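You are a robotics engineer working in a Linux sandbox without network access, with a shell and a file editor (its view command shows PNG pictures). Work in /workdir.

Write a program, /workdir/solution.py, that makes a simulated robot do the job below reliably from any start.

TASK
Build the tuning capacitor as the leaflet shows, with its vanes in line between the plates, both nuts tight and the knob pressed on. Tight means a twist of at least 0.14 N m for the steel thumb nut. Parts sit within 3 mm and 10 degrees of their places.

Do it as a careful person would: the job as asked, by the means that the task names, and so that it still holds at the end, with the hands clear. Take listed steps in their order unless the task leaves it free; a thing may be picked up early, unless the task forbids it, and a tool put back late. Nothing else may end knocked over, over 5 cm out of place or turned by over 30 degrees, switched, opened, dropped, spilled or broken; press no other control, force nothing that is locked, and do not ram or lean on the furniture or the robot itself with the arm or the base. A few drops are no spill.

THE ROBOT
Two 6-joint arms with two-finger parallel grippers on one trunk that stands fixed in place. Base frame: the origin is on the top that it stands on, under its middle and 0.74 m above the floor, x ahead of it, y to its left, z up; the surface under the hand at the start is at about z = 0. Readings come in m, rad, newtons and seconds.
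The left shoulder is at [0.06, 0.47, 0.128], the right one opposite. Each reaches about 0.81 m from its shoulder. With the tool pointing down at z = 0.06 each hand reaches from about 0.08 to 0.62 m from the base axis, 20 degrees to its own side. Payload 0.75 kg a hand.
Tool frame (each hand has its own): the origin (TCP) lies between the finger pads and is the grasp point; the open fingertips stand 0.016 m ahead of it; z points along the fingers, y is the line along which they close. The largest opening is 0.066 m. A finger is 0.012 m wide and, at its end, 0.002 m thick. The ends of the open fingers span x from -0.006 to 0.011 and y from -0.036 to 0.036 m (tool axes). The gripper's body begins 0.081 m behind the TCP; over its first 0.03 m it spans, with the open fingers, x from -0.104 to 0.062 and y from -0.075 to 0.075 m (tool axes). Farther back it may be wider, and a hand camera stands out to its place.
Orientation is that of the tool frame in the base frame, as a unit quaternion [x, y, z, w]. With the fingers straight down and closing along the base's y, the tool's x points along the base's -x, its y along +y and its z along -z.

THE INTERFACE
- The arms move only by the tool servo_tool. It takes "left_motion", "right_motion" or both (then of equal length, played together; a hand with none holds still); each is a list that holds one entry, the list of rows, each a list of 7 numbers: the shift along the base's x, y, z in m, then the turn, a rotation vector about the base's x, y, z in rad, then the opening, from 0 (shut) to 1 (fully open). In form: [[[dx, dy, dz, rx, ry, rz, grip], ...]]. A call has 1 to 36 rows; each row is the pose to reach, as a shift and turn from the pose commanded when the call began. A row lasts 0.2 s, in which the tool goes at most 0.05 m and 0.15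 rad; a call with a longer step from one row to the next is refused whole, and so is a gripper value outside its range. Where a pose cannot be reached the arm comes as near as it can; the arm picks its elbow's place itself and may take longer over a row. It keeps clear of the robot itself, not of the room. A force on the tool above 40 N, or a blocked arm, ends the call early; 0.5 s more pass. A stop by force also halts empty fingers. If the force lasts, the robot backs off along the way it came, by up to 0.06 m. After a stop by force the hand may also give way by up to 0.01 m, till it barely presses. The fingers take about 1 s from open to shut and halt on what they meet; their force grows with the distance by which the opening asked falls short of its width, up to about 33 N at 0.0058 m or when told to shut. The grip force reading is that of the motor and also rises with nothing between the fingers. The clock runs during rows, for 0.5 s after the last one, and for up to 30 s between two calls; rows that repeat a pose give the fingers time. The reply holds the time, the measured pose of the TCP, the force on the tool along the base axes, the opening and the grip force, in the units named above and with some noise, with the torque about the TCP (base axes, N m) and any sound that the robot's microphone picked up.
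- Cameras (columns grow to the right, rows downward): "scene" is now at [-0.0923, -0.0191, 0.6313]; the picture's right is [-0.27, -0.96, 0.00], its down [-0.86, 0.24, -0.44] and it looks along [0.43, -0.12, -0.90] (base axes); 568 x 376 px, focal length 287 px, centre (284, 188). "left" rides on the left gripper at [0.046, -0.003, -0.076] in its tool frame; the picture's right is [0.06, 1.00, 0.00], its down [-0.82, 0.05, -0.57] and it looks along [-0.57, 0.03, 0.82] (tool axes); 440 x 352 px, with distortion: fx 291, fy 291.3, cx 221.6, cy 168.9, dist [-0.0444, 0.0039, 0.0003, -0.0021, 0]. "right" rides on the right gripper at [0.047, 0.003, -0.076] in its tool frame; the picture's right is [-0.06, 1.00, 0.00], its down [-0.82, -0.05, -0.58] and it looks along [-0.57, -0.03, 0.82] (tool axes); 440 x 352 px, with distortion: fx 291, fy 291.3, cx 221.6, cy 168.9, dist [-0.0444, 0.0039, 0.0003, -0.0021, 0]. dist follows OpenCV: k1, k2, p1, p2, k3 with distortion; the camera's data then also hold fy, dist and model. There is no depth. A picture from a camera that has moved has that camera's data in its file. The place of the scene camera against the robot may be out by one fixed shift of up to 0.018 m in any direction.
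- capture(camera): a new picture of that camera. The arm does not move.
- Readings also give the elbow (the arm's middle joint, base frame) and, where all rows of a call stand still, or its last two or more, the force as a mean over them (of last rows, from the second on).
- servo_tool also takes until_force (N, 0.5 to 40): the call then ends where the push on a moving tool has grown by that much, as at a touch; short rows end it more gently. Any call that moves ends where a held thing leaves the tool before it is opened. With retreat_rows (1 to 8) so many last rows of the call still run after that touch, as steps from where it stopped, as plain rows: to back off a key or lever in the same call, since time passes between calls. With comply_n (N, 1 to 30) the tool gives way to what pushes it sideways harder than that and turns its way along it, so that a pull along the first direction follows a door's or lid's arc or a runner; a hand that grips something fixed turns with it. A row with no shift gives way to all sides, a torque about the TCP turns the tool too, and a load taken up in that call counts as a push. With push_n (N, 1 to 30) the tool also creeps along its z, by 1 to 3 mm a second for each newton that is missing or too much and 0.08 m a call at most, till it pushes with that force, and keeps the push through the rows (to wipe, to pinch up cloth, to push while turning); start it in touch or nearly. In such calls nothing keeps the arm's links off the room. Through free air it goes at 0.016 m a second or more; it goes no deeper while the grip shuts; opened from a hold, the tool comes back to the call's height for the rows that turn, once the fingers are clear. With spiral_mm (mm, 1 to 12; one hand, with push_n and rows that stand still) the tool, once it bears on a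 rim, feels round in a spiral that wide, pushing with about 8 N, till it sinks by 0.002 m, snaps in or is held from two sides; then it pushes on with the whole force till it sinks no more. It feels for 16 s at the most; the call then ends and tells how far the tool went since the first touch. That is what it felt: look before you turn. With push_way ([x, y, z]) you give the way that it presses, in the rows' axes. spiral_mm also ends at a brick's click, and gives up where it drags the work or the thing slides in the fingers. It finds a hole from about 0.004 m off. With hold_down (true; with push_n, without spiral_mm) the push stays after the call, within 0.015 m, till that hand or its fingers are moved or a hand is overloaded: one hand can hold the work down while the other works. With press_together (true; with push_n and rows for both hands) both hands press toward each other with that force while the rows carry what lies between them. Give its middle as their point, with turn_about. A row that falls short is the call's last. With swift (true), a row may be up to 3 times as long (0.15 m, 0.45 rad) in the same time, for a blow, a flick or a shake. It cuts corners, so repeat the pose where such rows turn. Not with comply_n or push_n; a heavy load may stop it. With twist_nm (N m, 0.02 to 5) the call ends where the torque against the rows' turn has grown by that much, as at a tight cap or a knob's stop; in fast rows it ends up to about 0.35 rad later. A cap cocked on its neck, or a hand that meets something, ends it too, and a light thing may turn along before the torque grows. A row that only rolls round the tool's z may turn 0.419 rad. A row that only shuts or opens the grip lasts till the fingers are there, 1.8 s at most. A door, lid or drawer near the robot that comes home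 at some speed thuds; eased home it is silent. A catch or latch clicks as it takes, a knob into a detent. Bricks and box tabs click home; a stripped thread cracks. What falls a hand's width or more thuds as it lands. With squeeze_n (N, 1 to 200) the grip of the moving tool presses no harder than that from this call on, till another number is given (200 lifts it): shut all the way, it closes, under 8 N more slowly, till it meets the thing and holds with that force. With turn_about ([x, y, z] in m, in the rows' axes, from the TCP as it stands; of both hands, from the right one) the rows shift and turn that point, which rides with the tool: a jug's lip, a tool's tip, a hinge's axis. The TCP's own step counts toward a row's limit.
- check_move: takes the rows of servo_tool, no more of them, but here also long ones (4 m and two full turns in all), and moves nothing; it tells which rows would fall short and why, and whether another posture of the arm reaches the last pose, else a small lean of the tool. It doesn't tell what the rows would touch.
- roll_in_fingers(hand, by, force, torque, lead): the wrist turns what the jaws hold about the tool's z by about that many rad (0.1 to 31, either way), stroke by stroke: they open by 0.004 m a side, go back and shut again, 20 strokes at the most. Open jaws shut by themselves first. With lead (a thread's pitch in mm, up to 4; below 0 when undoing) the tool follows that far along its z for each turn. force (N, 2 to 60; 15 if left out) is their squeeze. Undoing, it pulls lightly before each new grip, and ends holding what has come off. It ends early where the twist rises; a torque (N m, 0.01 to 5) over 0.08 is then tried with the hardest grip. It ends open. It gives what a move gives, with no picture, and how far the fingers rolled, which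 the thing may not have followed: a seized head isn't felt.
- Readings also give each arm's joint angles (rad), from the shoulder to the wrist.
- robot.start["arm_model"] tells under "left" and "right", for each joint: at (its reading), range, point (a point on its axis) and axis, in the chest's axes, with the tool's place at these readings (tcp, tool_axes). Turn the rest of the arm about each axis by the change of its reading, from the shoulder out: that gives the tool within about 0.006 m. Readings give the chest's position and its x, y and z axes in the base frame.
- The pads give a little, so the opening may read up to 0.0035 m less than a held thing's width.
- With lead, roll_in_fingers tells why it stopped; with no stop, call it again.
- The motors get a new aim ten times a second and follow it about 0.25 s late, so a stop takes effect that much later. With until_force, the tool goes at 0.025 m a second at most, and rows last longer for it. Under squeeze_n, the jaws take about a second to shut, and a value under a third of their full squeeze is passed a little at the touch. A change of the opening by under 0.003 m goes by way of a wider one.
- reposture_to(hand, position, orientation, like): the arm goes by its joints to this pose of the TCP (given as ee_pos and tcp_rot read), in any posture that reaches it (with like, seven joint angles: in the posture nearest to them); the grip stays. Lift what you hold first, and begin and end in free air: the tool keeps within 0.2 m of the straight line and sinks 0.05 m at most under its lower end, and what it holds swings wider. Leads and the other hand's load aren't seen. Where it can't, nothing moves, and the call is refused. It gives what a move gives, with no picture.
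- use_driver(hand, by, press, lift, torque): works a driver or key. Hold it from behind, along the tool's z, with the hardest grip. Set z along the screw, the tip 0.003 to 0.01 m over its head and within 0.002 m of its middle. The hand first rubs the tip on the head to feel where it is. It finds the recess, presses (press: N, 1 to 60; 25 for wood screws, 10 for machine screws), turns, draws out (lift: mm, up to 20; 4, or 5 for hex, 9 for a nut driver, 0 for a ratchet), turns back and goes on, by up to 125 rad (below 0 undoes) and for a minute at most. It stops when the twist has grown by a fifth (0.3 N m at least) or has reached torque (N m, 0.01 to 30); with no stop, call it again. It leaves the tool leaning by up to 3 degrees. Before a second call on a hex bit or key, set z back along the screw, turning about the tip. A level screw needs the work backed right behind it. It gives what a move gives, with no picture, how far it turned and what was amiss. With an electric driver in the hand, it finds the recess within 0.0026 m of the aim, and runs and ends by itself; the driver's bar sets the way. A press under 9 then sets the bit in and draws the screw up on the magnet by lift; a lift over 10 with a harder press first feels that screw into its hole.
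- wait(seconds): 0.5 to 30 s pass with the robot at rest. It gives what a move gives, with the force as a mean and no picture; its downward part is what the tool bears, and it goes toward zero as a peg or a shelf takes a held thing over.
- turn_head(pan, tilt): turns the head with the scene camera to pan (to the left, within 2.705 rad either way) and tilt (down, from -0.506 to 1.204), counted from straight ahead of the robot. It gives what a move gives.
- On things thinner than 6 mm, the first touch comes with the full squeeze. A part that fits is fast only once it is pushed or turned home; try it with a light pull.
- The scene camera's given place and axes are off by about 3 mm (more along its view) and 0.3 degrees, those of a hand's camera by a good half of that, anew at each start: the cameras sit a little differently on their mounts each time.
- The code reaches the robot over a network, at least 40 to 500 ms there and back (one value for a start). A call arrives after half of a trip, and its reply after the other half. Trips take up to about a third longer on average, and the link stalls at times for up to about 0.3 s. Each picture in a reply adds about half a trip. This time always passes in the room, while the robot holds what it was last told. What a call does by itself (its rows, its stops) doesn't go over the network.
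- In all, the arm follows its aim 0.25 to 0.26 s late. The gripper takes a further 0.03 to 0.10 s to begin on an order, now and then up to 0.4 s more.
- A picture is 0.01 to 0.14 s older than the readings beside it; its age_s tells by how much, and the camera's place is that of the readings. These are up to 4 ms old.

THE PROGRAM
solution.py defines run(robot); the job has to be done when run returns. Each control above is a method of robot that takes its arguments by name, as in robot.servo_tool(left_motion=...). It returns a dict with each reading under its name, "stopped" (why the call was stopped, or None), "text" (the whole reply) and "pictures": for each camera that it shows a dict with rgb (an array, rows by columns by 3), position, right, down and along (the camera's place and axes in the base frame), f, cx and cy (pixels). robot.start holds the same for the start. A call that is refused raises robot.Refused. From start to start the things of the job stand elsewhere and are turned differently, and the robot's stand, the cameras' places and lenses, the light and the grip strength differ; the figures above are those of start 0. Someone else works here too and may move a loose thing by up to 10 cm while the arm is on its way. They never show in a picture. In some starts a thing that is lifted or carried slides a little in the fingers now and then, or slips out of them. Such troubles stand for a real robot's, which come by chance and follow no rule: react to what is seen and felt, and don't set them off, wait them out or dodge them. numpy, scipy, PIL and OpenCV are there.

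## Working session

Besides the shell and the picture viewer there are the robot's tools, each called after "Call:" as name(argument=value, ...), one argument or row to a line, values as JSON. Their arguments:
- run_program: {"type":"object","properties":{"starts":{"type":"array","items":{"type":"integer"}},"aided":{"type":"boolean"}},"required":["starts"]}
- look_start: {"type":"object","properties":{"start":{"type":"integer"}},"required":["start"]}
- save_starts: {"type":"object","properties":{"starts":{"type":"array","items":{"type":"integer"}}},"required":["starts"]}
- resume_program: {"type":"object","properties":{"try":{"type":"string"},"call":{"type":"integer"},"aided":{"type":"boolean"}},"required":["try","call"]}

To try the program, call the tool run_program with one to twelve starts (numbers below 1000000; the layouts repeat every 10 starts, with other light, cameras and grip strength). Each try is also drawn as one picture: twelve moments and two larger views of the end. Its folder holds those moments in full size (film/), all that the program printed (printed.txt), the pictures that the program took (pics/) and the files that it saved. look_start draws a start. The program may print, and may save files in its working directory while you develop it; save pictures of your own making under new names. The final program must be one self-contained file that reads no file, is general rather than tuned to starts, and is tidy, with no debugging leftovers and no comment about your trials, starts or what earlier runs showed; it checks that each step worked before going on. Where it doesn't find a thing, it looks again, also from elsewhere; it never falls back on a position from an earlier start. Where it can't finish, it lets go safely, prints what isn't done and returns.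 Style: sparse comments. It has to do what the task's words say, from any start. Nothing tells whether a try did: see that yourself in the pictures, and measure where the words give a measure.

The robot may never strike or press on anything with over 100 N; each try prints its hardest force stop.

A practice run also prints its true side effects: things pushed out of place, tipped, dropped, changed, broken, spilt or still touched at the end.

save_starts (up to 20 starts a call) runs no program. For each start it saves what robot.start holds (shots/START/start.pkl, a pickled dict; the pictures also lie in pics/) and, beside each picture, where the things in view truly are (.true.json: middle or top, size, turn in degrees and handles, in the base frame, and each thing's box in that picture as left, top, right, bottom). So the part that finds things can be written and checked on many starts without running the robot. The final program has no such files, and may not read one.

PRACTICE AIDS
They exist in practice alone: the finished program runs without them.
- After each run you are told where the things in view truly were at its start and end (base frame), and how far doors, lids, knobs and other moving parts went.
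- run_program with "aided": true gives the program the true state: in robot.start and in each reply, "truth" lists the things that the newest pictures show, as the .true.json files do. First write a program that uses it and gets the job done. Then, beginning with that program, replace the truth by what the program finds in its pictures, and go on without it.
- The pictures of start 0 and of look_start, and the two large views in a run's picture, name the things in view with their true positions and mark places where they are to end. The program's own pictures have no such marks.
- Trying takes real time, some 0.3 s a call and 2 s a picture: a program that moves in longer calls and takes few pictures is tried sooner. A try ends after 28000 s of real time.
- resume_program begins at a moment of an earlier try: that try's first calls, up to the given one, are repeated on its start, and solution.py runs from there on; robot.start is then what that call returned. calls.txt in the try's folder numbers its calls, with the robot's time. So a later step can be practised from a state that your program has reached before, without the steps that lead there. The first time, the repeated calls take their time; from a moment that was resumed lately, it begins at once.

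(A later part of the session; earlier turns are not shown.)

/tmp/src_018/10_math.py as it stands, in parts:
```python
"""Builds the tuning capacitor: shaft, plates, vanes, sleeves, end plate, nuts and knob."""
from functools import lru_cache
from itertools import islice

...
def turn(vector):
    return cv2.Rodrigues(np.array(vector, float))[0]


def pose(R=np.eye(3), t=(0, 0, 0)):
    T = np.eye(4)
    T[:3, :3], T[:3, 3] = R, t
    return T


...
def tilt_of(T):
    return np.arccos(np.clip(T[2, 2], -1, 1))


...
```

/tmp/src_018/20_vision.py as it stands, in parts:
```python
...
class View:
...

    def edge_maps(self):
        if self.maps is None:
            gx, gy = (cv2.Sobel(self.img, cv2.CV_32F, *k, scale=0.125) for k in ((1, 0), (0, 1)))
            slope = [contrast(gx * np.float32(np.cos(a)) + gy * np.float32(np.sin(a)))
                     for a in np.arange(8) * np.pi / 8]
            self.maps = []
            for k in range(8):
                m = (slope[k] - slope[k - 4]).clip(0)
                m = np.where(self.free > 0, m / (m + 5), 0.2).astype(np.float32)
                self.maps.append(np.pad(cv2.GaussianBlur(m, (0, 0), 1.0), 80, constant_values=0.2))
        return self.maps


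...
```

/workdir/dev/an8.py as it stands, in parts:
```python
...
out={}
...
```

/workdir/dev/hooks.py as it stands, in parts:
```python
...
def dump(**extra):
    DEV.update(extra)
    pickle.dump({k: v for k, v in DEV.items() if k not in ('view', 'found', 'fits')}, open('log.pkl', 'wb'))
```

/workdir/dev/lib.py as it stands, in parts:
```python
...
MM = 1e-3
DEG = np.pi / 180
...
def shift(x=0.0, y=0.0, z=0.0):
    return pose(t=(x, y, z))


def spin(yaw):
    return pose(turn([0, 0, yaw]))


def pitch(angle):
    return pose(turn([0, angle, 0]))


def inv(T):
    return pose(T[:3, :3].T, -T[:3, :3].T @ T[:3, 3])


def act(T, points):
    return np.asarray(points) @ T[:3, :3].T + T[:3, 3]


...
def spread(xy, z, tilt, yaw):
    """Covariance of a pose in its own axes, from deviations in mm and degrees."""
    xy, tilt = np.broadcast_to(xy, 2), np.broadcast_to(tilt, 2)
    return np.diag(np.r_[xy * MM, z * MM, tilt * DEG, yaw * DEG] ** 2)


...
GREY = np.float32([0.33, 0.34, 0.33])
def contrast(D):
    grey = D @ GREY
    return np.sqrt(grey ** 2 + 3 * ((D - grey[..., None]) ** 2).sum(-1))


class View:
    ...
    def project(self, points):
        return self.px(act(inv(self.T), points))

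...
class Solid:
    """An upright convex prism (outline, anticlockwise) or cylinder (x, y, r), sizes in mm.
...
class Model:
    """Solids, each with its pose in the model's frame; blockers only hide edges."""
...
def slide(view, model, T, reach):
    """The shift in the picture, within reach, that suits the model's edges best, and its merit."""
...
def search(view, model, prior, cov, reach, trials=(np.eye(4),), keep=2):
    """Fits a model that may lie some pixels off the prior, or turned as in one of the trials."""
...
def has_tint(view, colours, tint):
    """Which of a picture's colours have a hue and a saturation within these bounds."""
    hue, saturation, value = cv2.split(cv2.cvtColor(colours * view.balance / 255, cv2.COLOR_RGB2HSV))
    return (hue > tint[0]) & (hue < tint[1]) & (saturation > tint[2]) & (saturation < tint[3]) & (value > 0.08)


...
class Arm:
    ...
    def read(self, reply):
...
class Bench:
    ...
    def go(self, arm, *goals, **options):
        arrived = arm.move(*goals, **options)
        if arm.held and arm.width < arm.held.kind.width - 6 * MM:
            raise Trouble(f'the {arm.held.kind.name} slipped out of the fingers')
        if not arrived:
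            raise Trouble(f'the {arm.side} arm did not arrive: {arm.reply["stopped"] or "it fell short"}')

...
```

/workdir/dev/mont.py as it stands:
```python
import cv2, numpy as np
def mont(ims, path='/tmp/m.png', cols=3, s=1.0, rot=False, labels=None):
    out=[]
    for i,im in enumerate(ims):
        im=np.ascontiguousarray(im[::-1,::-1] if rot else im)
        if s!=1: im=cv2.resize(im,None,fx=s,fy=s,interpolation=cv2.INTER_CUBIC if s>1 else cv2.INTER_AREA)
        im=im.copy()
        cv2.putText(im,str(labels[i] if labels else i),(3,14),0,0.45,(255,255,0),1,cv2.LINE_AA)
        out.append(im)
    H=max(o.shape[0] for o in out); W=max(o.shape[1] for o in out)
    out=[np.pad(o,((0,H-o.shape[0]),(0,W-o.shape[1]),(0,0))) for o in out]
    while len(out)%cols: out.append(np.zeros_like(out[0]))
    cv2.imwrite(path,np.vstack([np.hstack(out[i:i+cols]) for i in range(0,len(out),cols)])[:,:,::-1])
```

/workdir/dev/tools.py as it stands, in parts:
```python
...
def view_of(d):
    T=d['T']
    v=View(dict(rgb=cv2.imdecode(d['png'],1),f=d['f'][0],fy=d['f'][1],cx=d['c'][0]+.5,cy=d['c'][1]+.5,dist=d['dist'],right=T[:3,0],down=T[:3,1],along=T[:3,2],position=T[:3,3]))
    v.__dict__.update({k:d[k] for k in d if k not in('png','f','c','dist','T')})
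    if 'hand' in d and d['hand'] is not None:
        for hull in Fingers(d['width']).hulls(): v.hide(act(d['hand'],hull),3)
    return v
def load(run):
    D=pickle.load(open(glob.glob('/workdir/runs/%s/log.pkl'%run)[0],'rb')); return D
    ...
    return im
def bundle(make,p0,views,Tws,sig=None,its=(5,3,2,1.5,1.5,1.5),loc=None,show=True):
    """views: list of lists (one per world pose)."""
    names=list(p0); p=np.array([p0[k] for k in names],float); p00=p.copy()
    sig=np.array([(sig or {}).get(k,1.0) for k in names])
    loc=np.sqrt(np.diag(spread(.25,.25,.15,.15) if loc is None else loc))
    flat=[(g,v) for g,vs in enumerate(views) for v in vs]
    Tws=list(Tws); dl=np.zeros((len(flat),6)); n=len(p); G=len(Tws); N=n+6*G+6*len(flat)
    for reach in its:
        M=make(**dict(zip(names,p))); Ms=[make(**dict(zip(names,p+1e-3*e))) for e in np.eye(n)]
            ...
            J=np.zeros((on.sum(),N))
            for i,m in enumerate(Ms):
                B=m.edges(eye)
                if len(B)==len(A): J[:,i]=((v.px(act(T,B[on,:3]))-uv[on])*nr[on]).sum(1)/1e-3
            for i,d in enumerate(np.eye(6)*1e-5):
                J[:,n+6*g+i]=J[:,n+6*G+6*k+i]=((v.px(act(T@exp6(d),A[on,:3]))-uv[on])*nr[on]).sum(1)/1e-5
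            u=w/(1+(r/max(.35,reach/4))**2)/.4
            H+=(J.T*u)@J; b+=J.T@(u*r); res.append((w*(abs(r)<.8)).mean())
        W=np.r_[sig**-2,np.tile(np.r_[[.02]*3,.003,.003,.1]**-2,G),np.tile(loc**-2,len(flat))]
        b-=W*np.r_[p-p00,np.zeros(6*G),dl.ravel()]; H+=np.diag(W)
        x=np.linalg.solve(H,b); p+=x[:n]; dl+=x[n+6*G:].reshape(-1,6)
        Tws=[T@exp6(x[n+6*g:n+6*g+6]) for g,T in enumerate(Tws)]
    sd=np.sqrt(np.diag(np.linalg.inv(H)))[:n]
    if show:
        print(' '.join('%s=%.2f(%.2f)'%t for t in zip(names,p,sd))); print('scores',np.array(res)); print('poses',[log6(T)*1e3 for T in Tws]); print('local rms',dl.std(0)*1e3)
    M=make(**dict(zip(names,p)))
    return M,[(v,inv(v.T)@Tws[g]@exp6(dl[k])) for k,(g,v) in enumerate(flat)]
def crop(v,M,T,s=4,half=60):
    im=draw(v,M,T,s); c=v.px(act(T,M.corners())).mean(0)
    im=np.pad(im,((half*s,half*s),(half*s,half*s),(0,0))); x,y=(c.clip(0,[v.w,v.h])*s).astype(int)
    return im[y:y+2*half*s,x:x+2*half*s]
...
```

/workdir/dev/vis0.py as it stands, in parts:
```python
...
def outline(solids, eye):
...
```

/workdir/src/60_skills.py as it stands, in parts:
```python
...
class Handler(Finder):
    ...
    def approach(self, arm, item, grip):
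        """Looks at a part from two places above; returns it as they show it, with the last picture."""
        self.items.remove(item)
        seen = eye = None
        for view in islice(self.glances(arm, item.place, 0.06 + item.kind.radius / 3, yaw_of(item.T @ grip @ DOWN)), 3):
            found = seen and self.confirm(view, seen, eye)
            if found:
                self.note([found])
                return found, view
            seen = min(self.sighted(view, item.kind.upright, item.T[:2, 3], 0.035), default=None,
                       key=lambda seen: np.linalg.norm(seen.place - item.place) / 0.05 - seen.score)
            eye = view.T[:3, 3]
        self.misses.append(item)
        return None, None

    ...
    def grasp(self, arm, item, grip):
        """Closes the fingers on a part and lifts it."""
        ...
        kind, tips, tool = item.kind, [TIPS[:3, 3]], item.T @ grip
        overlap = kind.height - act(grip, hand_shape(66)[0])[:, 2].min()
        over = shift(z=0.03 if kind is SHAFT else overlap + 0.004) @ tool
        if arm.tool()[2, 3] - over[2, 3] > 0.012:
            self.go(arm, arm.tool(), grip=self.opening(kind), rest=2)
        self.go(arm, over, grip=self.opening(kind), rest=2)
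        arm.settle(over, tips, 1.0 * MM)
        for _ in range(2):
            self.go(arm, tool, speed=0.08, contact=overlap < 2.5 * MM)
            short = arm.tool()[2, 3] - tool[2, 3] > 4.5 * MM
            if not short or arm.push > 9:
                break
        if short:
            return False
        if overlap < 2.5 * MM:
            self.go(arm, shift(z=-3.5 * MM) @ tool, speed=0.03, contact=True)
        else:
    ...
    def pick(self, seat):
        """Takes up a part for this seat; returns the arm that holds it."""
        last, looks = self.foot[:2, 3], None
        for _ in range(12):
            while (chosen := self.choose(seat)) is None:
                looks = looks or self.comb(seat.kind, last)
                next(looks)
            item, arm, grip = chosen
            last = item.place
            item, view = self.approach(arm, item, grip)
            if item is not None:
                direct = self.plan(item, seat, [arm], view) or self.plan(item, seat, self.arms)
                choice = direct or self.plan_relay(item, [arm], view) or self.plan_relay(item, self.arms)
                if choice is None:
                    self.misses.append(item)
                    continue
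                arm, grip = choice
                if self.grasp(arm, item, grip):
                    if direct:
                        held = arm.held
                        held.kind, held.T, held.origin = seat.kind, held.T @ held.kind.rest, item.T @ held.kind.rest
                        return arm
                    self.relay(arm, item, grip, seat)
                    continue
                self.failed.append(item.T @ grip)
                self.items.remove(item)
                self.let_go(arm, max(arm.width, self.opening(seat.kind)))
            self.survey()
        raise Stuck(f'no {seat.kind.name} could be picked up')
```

View /tmp/m.png

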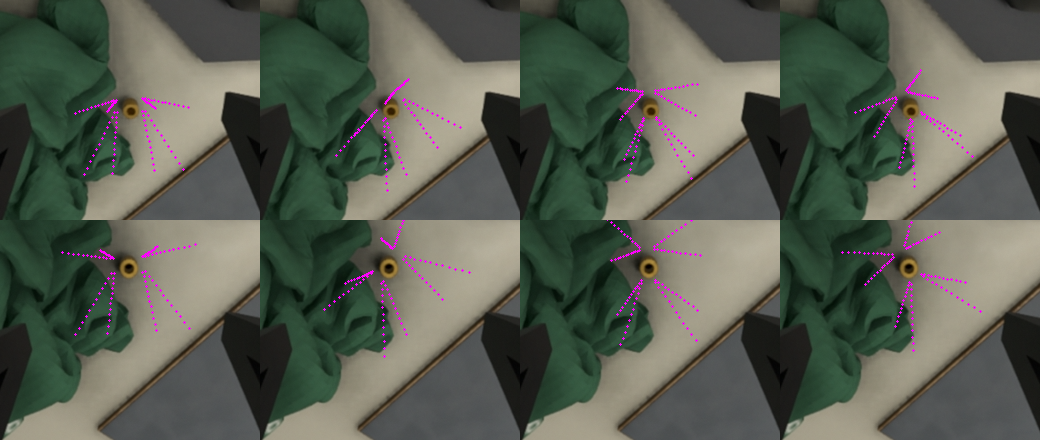

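```bash
cd /workdir; cp /tmp/src_018/*.py src/; python3 - <<'EOF'
p='src/60_skills.py'; s=open(p).read()
s=s.replace("self.go(arm, tool, speed=0.08, contact=overlap < 2.5 * MM)","self.go(arm, tool, speed=0.05, contact=overlap < 2.5 * MM)")
s=s.replace("""                arm, grip = choice
                if self.grasp(arm, item, grip):
                    if direct:""","""                arm, grip = choice
                self.failed.append(item.T @ grip)
                if self.grasp(arm, item, grip):
                    self.failed.pop()
                    if direct:""")
s=s.replace("""                self.failed.append(item.T @ grip)
                self.items.remove(item)
""","""                self.items.remove(item)
""")
open(p,'w').write(s)
EOF
diff -r src /tmp/src_018
cat > /tmp/s1.py <<'EOF'
exec(open('/workdir/dev/tools.py').read())
for n in range(20,30):
    D=load('017_start%d'%n)
    ids=[d['id'] for d in D['views'] if d['tag']=='shaft']
    sc=[i for i in ids if D['views'][i]['side']=='scene']
    t=[t for t in (D['views'][sc[0]]['truth'] or []) if 'shaft' in t['name']] if sc else []
    print(n,ids[0],ids[-1],sc,[{k:v for k,v in x.items() if k in('centre','yaw','tilt','size')} for x in t])
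print(t)
EOF
python3 /tmp/s1.py
```

```text
diff -r src/60_skills.py /tmp/src_018/60_skills.py
183c183
<             self.go(arm, tool, speed=0.05, contact=overlap < 2.5 * MM)
---
>             self.go(arm, tool, speed=0.08, contact=overlap < 2.5 * MM)
306d305
<                 self.failed.append(item.T @ grip)
308d306
<                     self.failed.pop()
314a313
>                 self.failed.append(item.T @ grip)
20 14 24 [19, 21] [{'centre': [0.395, -0.235, 0.013], 'size': [0.017, 0.017, 0.118], 'yaw': 128.0, 'tilt': 100}]
21 14 24 [19, 21] [{'centre': [0.405, -0.153, 0.007], 'size': [0.017, 0.017, 0.118], 'yaw': 23.0, 'tilt': 93}]
22 14 36 [19, 24, 28, 29, 35] [{'centre': [0.264, -0.192, 0.024], 'size': [0.017, 0.017, 0.118], 'yaw': -91.0, 'tilt': 101}]
23 14 32 [19] [{'centre': [0.329, -0.192, 0.068], 'size': [0.017, 0.017, 0.118], 'yaw': -116.0, 'tilt': 0}]
24 14 24 [19, 21] [{'centre': [0.31, -0.171, 0.031], 'size': [0.017, 0.017, 0.118], 'yaw': 49.0, 'tilt': 109}]
25 14 38 [19, 23] [{'centre': [0.251, -0.205, 0.016], 'size': [0.017, 0.017, 0.118], 'yaw': -68.0, 'tilt': 93}]
26 14 26 [19, 21] [{'centre': [0.337, -0.19, 0.09], 'size': [0.017, 0.017, 0.118], 'yaw': -92.0, 'tilt': 0}]
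27 14 26 [19, 21] [{'centre': [0.276, -0.179, 0.016], 'size': [0.017, 0.017, 0.118], 'yaw': -19.0, 'tilt': 93}]
28 14 28 [19, 25] [{'centre': [0.281, -0.221, 0.016], 'size': [0.017, 0.017, 0.118], 'yaw': -153.0, 'tilt': 93}]
29 14 26 [19, 21] [{'centre': [0.25, -0.17, 0.016], 'size': [0.017, 0.017, 0.118], 'yaw': 99.0, 'tilt': 93}]
[{'name': 'square shaft', 'centre': [0.25, -0.17, 0.016], 'size': [0.017, 0.017, 0.118], 'yaw': 99.0, 'tilt': 93, 'foot_top_z': [0.003, 0.029]}]
```

```bash
cd /workdir; cat > /tmp/s2.py <<'EOF'
exec(open('/workdir/dev/tools.py').read())
ims=[]
for n in range(20,30):
    D=load('017_start%d'%n)
    t=[t for t in D['views'][19]['truth'] if 'shaft' in t['name']][0]
    v=view_of(D['views'][20]); c=v.project(np.array(t['centre']))
    im=(255*(v.rgb/255.)**.75).astype(np.uint8); im=np.pad(im,((100,100),(100,100),(0,0)))
    x,y=np.rint(c).astype(int).clip(0,[439,351]); im=cv2.resize(im[y:y+200,x:x+200],None,fx=1.5,fy=1.5,interpolation=cv2.INTER_CUBIC)
    cv2.putText(im,'%d'%n,(5,16),0,.55,(255,255,0),1); ims.append(im)
cv2.imwrite('/tmp/m.png',np.vstack([np.hstack(ims[:5]),np.hstack(ims[5:])])[...,::-1])
EOF
python3 /tmp/s2.py; for n in 20 21 22 23 24 25 26 27 28 29; do echo $n $(grep -m1 aside runs/017_start$n/printed.txt); done
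```

```text
20 aside 0.01
21 aside 0.0
22 aside 0.01
23 aside 0.0
24 aside 0.0
25 aside 0.01
26 aside 0.02
27 aside 0.0
28 aside 0.0
29 aside 0.01
```

View /tmp/m.png

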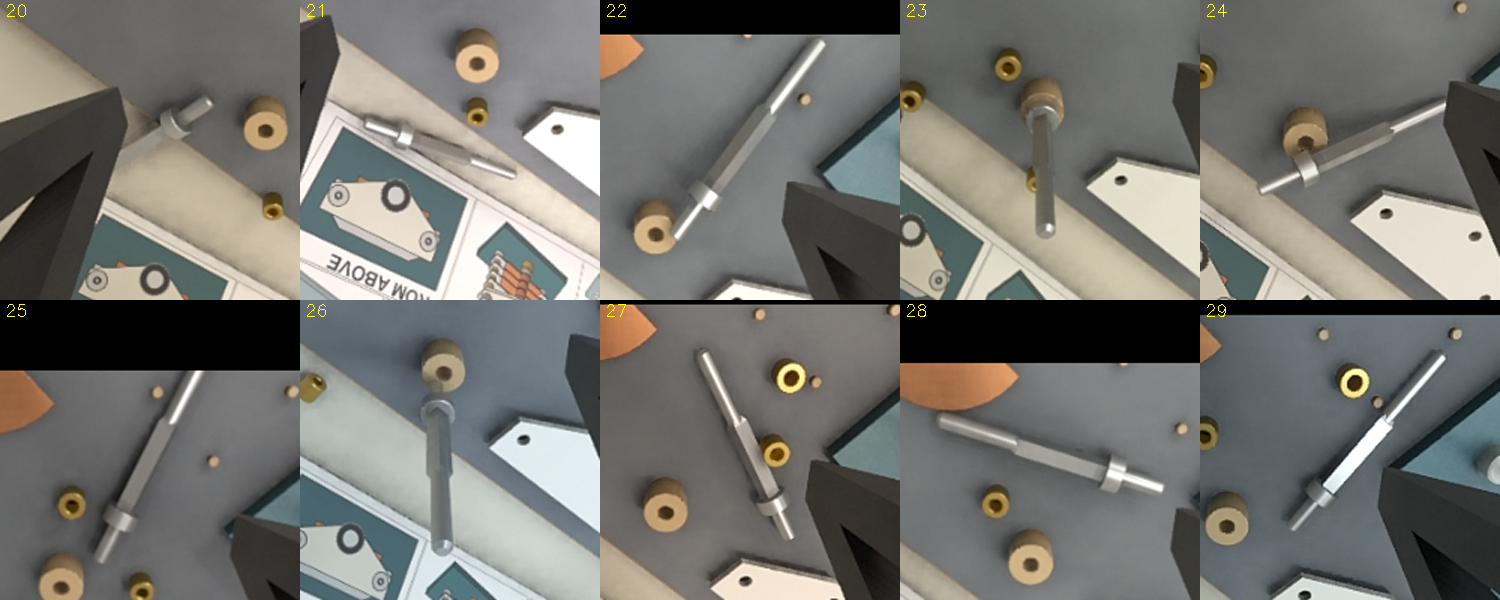

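```bash
cd /workdir; cat > dev/shaft0.py <<'EOF'
exec(open('/workdir/dev/tools.py').read())
CASES={}
def shaft_case(n):
    D=load('017_start%d'%n)
    t=[t for t in D['views'][19]['truth'] if 'shaft' in t['name']][0]
    vs=[]
    for d in D['views'][20:]:
        if d['tag']!='shaft': break
        if d['side']!='scene' and not d['held']:
            u=[x for x in d['truth'] or [] if 'shaft' in x['name']]
            if not u or np.allclose(u[0]['centre'],t['centre'],atol=.0021): vs.append(view_of(d))
    return D,t,vs
EOF
cat > /tmp/s3.py <<'EOF'
exec(open('/workdir/dev/shaft0.py').read())
def make(rc=8.9,c0=21.5,c1=30.5,r1=3.75,s1=76,top=117,r0=3.8,bot=0.5):
    return Model([Solid((0,0,rc),c0,c1,step=2),Solid((0,0,4.0),c1,s1,use=''),Solid((0,0,r1),s1,top,use='ts'),Solid((0,0,r0),bot,c0,use='bs')])
M=make(); ims=[]; out={}
for n in (20,21,22,24,25,27,28,29):
    D,t,vs=shaft_case(n)
    best=[]
    for yaw in np.arange(0,360,3):
      for tl in (t['tilt'],):
        T=shift(*t['centre'])@spin(yaw*DEG)@pitch(tl*DEG)@shift(z=-.059)
        best.append((sum(slide(v,M,inv(v.T)@T,3)[2] for v in vs[:3]),yaw,T))
    _,yaw,T=max(best,key=lambda b:b[0]); out[n]=T
    fs=[search(v,M,inv(v.T)@T,spread(1.5,1.5,2,.1),3) for v in vs]
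    print(n,yaw,t['tilt'],[(v.id,round(float(f.score),2),f.count) for v,f in zip(vs,fs)])
    v,f=max(zip(vs[:3],fs),key=lambda x:x[1].count); ims.append(cv2.resize(crop(v,M,f.T,4,80),None,fx=.6,fy=.6,interpolation=cv2.INTER_AREA))
pickle.dump(out,open('/tmp/shaftT.pkl','wb'))
cv2.imwrite('/tmp/m.png',np.vstack([np.hstack(ims[:4]),np.hstack(ims[4:])])[...,::-1])
EOF
python3 /tmp/s3.py
```

```text
20 96 100 [(20, 0.29, 39), (22, 0.0, 0), (23, 0.0, 0), (24, 0.0, 0)]
21 111 93 [(20, 0.53, 116), (22, 0.0, 0), (23, 0.0, 0), (24, 0.0, 0)]
22 189 101 [(20, 0.47, 108), (21, 0.3, 114), (22, 0.53, 40), (23, 0.43, 114), (25, 0.33, 106), (26, 0.35, 85), (27, 0.41, 106), (30, 0.4, 105), (31, 0.33, 100), (32, 0.43, 106), (33, 0.4, 68), (34, 0.44, 105), (36, 0.4, 92)]
24 153 109 [(20, 0.35, 105), (22, 0.51, 40), (23, 0.7, 104), (24, 0.0, 0)]
25 201 93 [(20, 0.55, 84), (21, 0.62, 104), (22, 0.66, 84), (24, 0.63, 104), (25, 0.6, 114), (26, 0.64, 93), (27, 0.83, 74), (28, 0.75, 65)]
27 252 93 [(20, 0.59, 104), (22, 0.56, 71), (23, 0.5, 114), (24, 0.74, 40), (25, 0.0, 0), (26, 0.0, 0)]
28 297 93 [(20, 0.66, 106), (21, 0.57, 104), (22, 0.6, 82), (23, 0.56, 94), (24, 0.45, 66), (26, 0.64, 108), (27, 0.71, 108), (28, 0.59, 106)]
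29 189 93 [(20, 0.6, 106), (22, 0.45, 87), (23, 0.52, 114), (24, 0.48, 86), (25, 0.54, 106), (26, 0.62, 42)]
```

View /tmp/m.png

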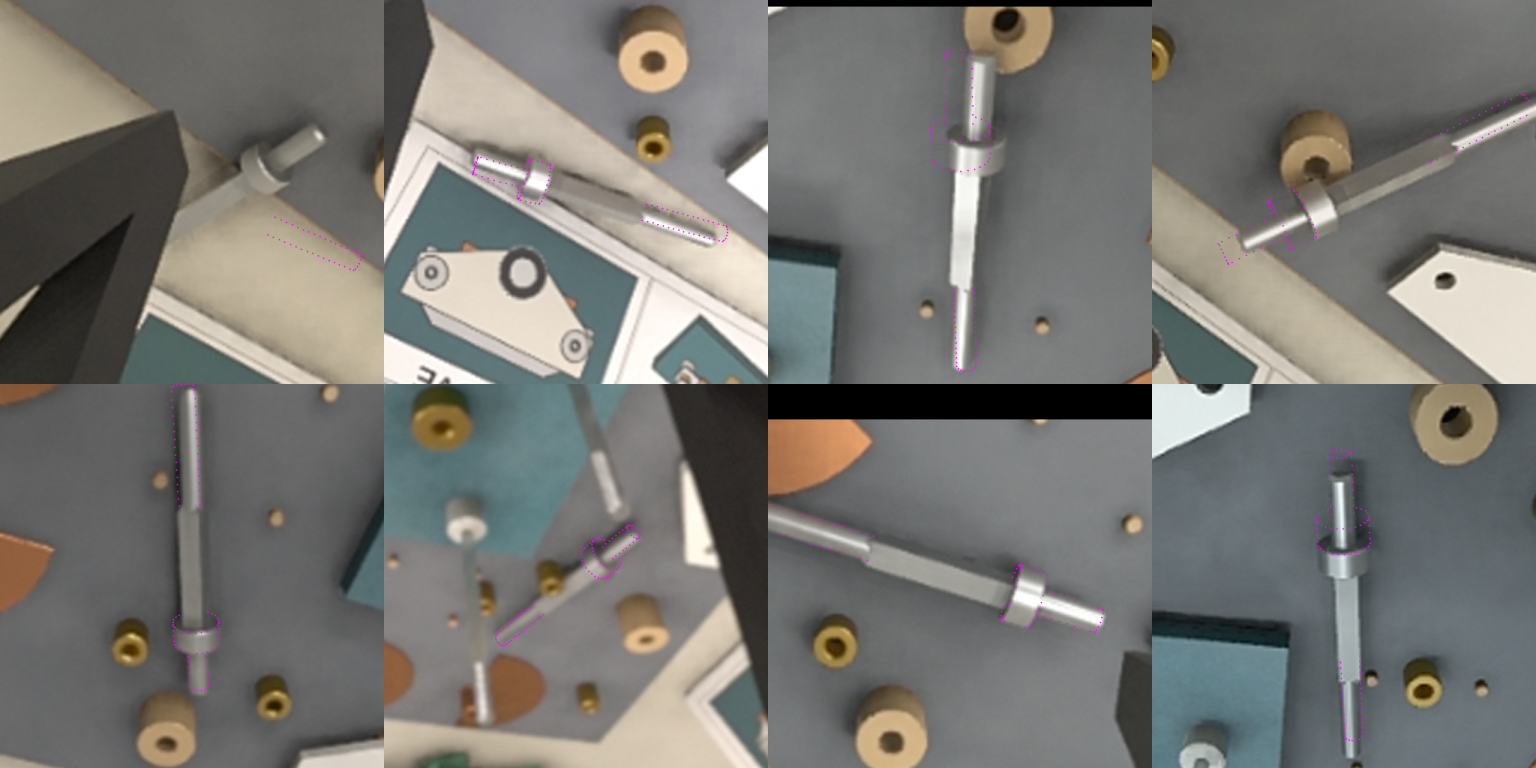

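```bash
cd /workdir; cat > /tmp/s4.py <<'EOF'
exec(open('/workdir/dev/shaft0.py').read())
ims=[]
for n,k in ((20,20),(21,20),(22,21),(24,23),(25,21),(27,20),(28,20),(29,23)):
    D=load('017_start%d'%n); v=view_of(D['views'][k])
    ground=cv2.medianBlur(v.rgb,51).astype(np.float32)
    d=contrast(v.img-ground)/(ground@GREY+10)
    F=1-np.exp(-(d/0.1)**2)
    F*=has_tint(v,v.img,(-1,361,-1,0.3))
    ims.append(cv2.resize(np.uint8(255*F*(0.3+0.7*v.free)),None,fx=.8,fy=.8,interpolation=cv2.INTER_AREA))
cv2.imwrite('/tmp/m.png',np.vstack([np.hstack(ims[:4]),np.hstack(ims[4:])]))
EOF
python3 /tmp/s4.py
```

```text
(no output)
```

View /tmp/m.png

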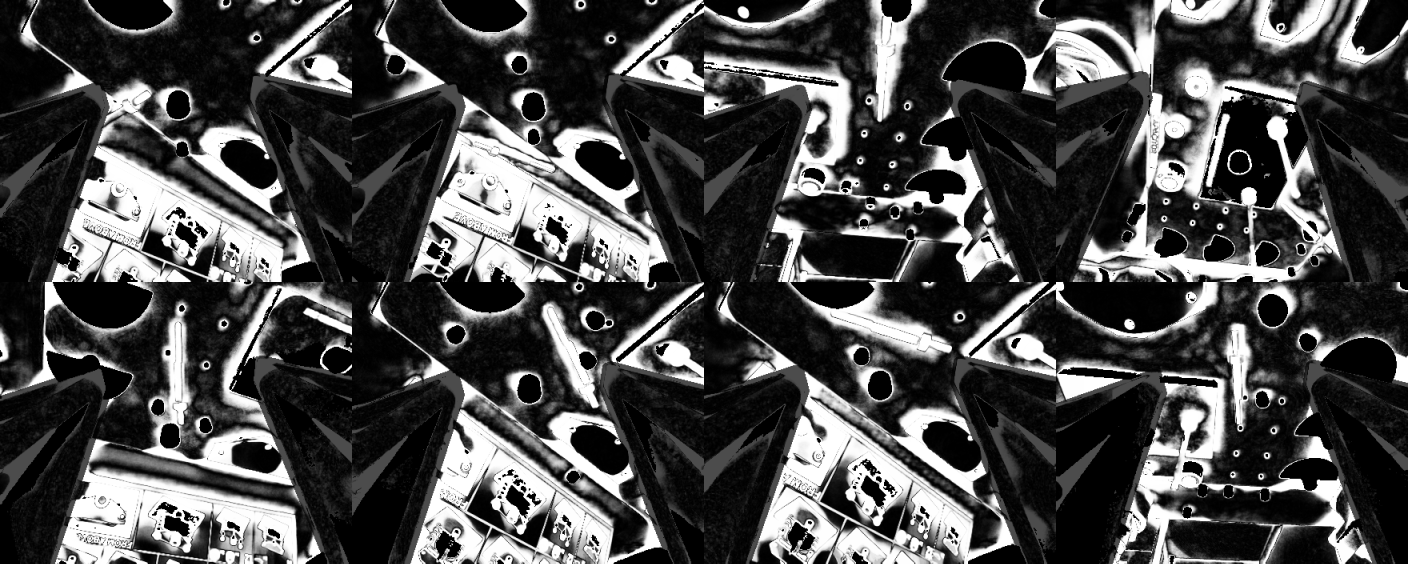

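```bash
cd /workdir; cat >> dev/shaft0.py <<'EOF'
import copy
def dulled(view,lo=0.0,hi=1.2):
    v=copy.copy(view); ground=cv2.medianBlur(view.rgb,61).astype(np.float32)@GREY
    grey=view.rgb.astype(np.float32)@GREY
    v.img=cv2.GaussianBlur(np.float32(view.rgb*(grey.clip(lo*ground,hi*ground)/grey.clip(1))[...,None]),(0,0),0.6); v.maps=None
    return v
EOF
cat > /tmp/s5.py <<'EOF'
exec(open('/workdir/dev/shaft0.py').read())
ims=[]
T0=pickle.load(open('/tmp/shaftT.pkl','rb'))
for n,k in ((22,21),(24,20),(25,21),(27,20),(28,20),(29,23)):
    D=load('017_start%d'%n); v=view_of(D['views'][k]); c=v.project(act(T0[n],[0,0,.059])); x,y=np.rint(c).astype(int)
    col=[]
    for lo,hi in ((0,1.25),(0.85,1.12)):
        w=dulled(v,lo,hi); im=np.pad(np.uint8((w.img*1.5).clip(0,255)),((90,90),(90,90),(0,0)))[y:y+180,x:x+180]
        col.append(cv2.resize(im,None,fx=1.4,fy=1.4,interpolation=cv2.INTER_CUBIC))
    ims.append(np.vstack(col))
cv2.imwrite('/tmp/m.png',np.hstack(ims)[...,::-1])
EOF
python3 /tmp/s5.py
```

```text
(no output)
```

View /tmp/m.png

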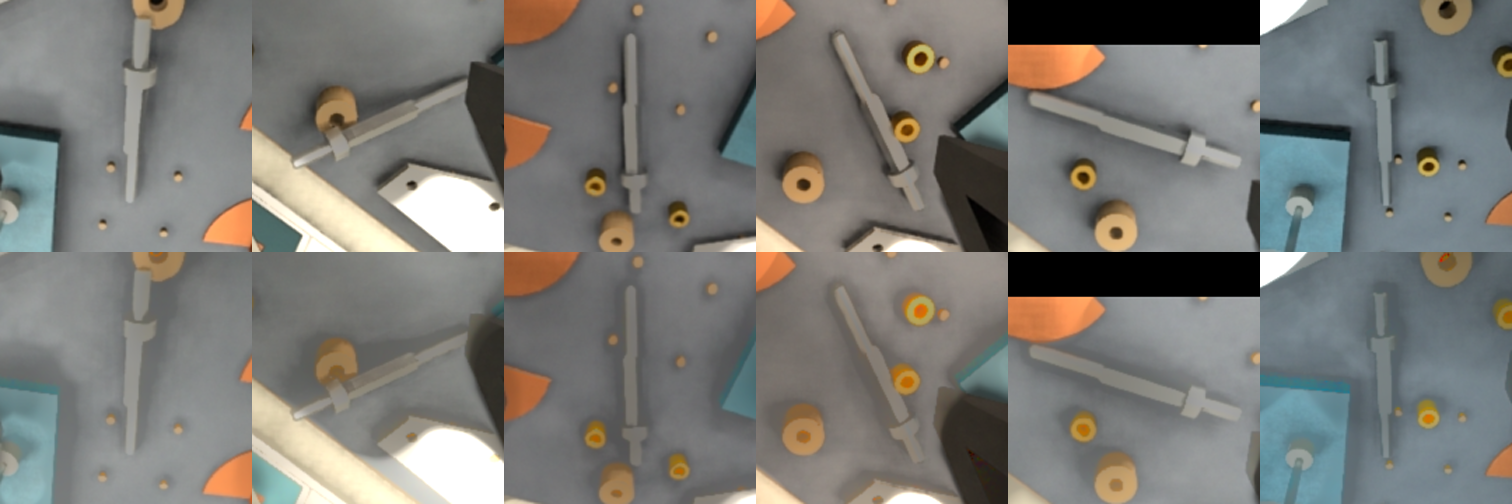

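```bash
cd /workdir; python3 - <<'EOF'
p='src/10_math.py'; s=open(p).read()
s=s.replace("from functools import lru_cache\n","from copy import copy\nfrom functools import lru_cache\n"); open(p,'w').write(s)
p='src/20_vision.py'; s=open(p).read()
s=s.replace('''    def edge_maps(self):
''','''    def dulled(self):
        """The picture without highlights, which on bare steel outdo the outline."""
        view, grey = copy(self), (self.rgb @ GREY).clip(1)
        limit = 1.25 * (cv2.medianBlur(self.rgb, 61) @ GREY)
        view.img, view.maps = cv2.GaussianBlur(self.rgb * np.minimum(1, limit / grey)[..., None], (0, 0), 0.6), None
        return view

    def edge_maps(self):
''')
open(p,'w').write(s)
EOF
cat > /tmp/s6.py <<'EOF'
exec(open('/workdir/dev/shaft0.py').read())
def make(rc=8.9,c0=21.5,c1=30.5,r1=3.75,s1=76,top=117.5,r0=3.8,bot=0.3,rs=4.7):
    return Model([Solid((0,0,rc),c0,c1,step=2,use='tbs'),Solid((0,0,rs),c1,s1,use='s'),Solid((0,0,r1),s1,top,use='ts'),Solid((0,0,r0),bot,c0,use='bs')])
M=make(); ims=[]; out={}; T0=pickle.load(open('/tmp/shaftT.pkl','rb')); groups=[]
for n in (22,24,25,27,28,29):
    D,t,vs=shaft_case(n); vs=[v.dulled() for v in vs]
    if n==24: vs=vs[:2]
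    best=[]
    for dy in range(-9,10,3):
      for dx in range(-12,13,3):
        T=T0[n]@shift(z=.059)@pose(turn([dy*DEG,0,0]))@shift(z=-.059+dx*MM)
        best.append((sum(slide(v,M,inv(v.T)@T,4)[2] for v in vs[:3]),T))
    T=max(best,key=lambda b:b[0])[1]
    cov=spread(4,4,3,.01)
    for v in vs[:3]:
        f=search(v,M,inv(v.T)@T,cov+spread(.3,.3,.2,.01),5); T=v.T@f.T; cov=f.cov
    out[n]=T
    fs=[search(v,M,inv(v.T)@T,spread(1,1,1,.1),3) for v in vs]
    print(n,act(T,[0,0,.059])*1e3,t['centre'],round(tilt_of(T)/DEG),t['tilt'],[(v.id,round(float(f.score),2),f.count) for v,f in zip(vs,fs)])
    v,f=max(zip(vs[:3],fs),key=lambda x:x[1].count); ims.append(cv2.resize(crop(v,M,f.T,4,80),None,fx=.6,fy=.6,interpolation=cv2.INTER_AREA))
pickle.dump(out,open('/tmp/shaftT2.pkl','wb'))
cv2.imwrite('/tmp/m.png',np.vstack([np.hstack(ims[:3]),np.hstack(ims[3:])])[...,::-1])
EOF
python3 /tmp/s6.py
```

```text
Traceback (most recent call last):
  File "/tmp/s6.py", line 6, in <module>
    D,t,vs=shaft_case(n); vs=[v.dulled() for v in vs]
                              ~~~~~~~~^^
  File "<string>", line 177, in dulled
TypeError: 'module' object is not callable. Did you mean: 'copy.copy(...)'?
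```

View /tmp/m.png

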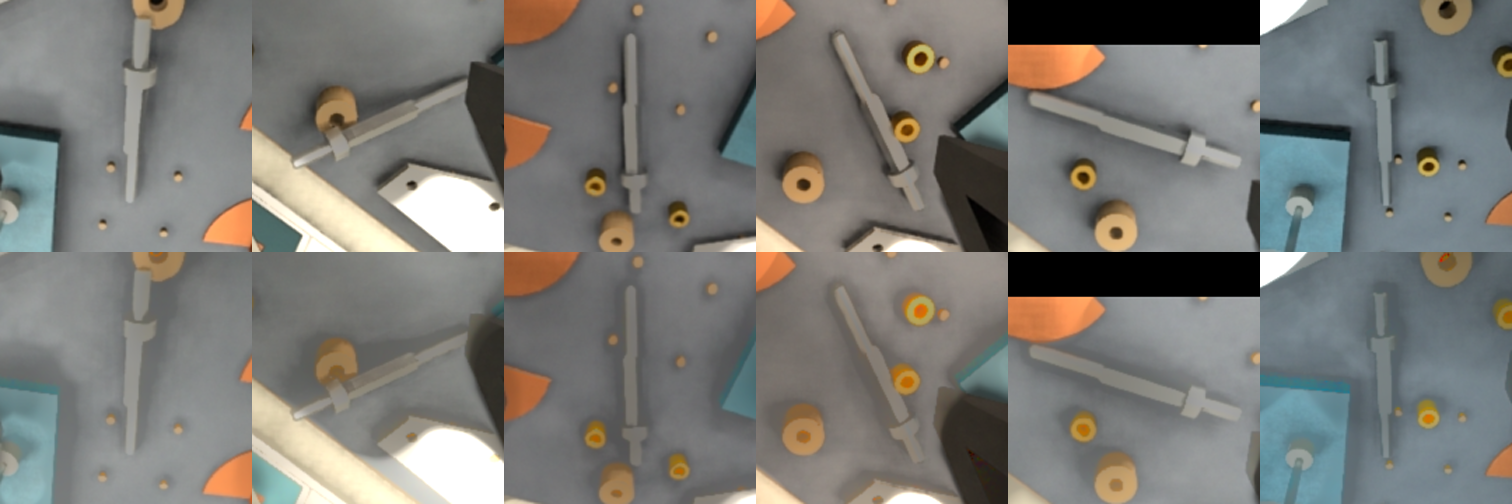

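```bash
cd /workdir; sed -i '/^import copy/,$d' dev/shaft0.py; python3 /tmp/s6.py
```

```text
22 [ 264.38 -197.21   20.85] [0.264, -0.192, 0.024] 104 101 [(20, 0.55, 131), (21, 0.52, 146), (22, 0.59, 64), (23, 0.6, 148), (25, 0.61, 128), (26, 0.54, 108), (27, 0.58, 128), (30, 0.55, 128), (31, 0.52, 116), (32, 0.43, 128), (33, 0.62, 84), (34, 0.51, 128), (36, 0.68, 111)]
24 [ 303.01 -170.9    30.86] [0.31, -0.171, 0.031] 109 109 [(20, 0.7, 132), (22, 0.59, 62)]
25 [ 255.01 -202.18   15.59] [0.251, -0.205, 0.016] 93 93 [(20, 0.64, 106), (21, 0.61, 125), (22, 0.57, 105), (24, 0.67, 125), (25, 0.61, 146), (26, 0.61, 124), (27, 0.54, 101), (28, 0.48, 87)]
27 [ 279.58 -176.6    14.44] [0.276, -0.179, 0.016] 92 93 [(20, 0.63, 125), (22, 0.6, 93), (23, 0.52, 147), (24, 0.57, 58), (25, 0.0, 0), (26, 0.0, 0)]
28 [ 281.66 -218.17   12.78] [0.281, -0.221, 0.016] 94 93 [(20, 0.56, 127), (21, 0.65, 125), (22, 0.65, 103), (23, 0.7, 116), (24, 0.72, 75), (26, 0.59, 130), (27, 0.56, 144), (28, 0.51, 128)]
29 [ 243.94 -169.16   17.2 ] [0.25, -0.17, 0.016] 91 93 [(20, 0.57, 128), (22, 0.68, 103), (23, 0.78, 148), (24, 0.77, 124), (25, 0.65, 128), (26, 0.64, 58)]
```

View /tmp/m.png

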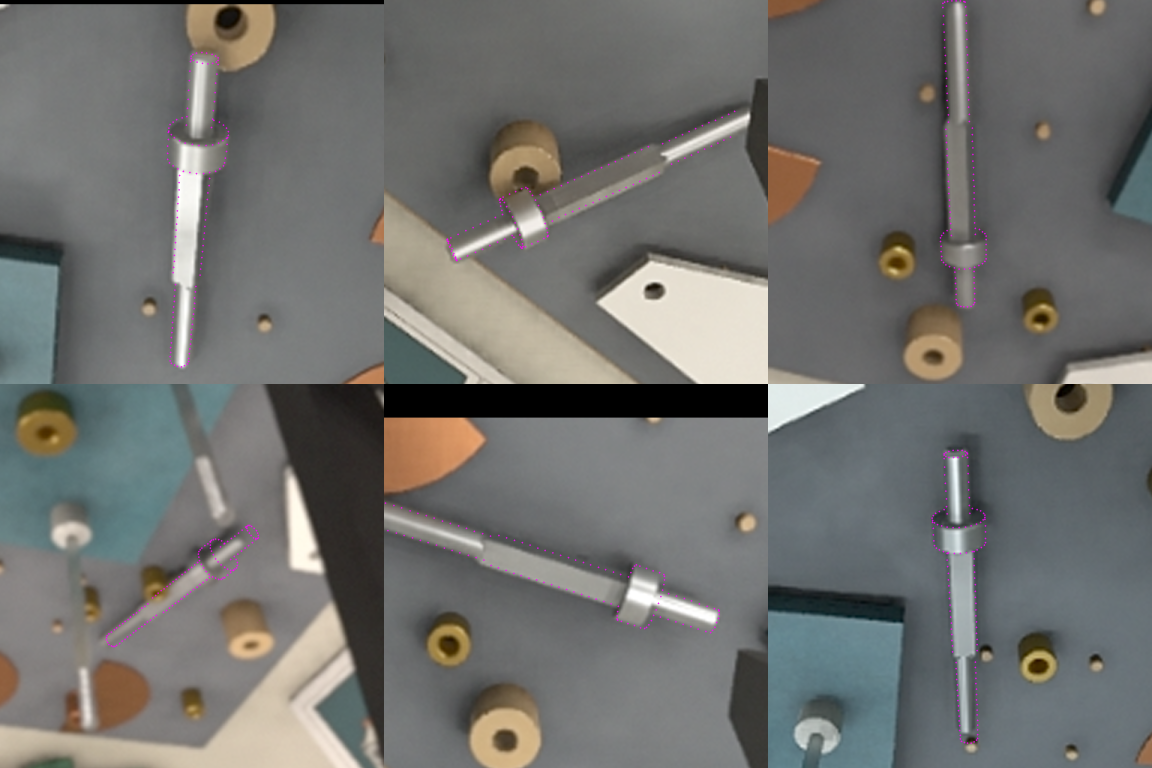

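```bash
cd /workdir; cat > /tmp/s7.py <<'EOF'
exec(open('/workdir/dev/shaft0.py').read())
def make(rc=8.9,c0=21.5,c1=30.5,r1=3.75,top=117.5,r0=3.8,bot=0.3,rs=4.7,s1=76):
    return Model([Solid((0,0,rc),c0,c1,step=2,use='tbs'),Solid((0,0,rs),c1,s1,use='s'),Solid((0,0,r1),s1,top,use='ts'),Solid((0,0,r0),bot,c0,use='bs')])
T0=pickle.load(open('/tmp/shaftT2.pkl','rb')); G=[];Ts=[]
for n in (22,24,25,27,28,29):
    D,t,vs=shaft_case(n); G.append([v.dulled() for v in vs[:{24:2,27:2}.get(n,4)]]); Ts.append(T0[n])
import re
src=open('/workdir/dev/tools.py').read(); exec(src[src.index('def bundle'):src.index('def crop')].replace('.003,.003,.1','.05,.05,.001'))
M,res=bundle(make,dict(rc=8.9,c0=21.5,c1=30.5,r1=3.75,top=117.5,r0=3.8,bot=0.3,rs=4.7),G,Ts,its=(4,3,3,2,2,1.5,1.5),loc=spread(.5,.5,.2,.1))
for v,T in res: 
    W=v.T@T; print(v.id,act(W,[0,0,.059])[2].round(4)*1e3,round(tilt_of(W)/DEG),end=' | ')
EOF
python3 /tmp/s7.py | grep -v poses
```

```text
rc=8.36(0.06) c0=22.23(0.50) c1=31.06(0.50) r1=3.48(0.03) top=116.37(0.53) r0=3.72(0.04) bot=0.14(0.51) rs=4.98(0.04)
scores [0.6  0.52 0.47 0.64 0.73 0.45 0.82 0.73 0.76 0.75 0.72 0.4  0.74 0.78 0.77 0.82 0.62 0.69 0.71 0.63]
local rms [0.17 0.31 0.23 1.12 0.58 0.  ]
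20 23.5 102 | 21 23.2 102 | 22 23.0 102 | 23 23.5 102 | 20 30.700000000000003 108 | 22 30.700000000000003 108 | 20 18.9 93 | 21 18.700000000000003 93 | 22 18.9 93 | 24 18.8 93 | 20 13.100000000000001 95 | 22 13.6 95 | 20 15.299999999999999 94 | 21 15.2 94 | 22 15.100000000000001 94 | 23 15.2 94 | 20 16.6 93 | 22 15.9 93 | 23 16.1 93 | 24 15.8 93 | 
```

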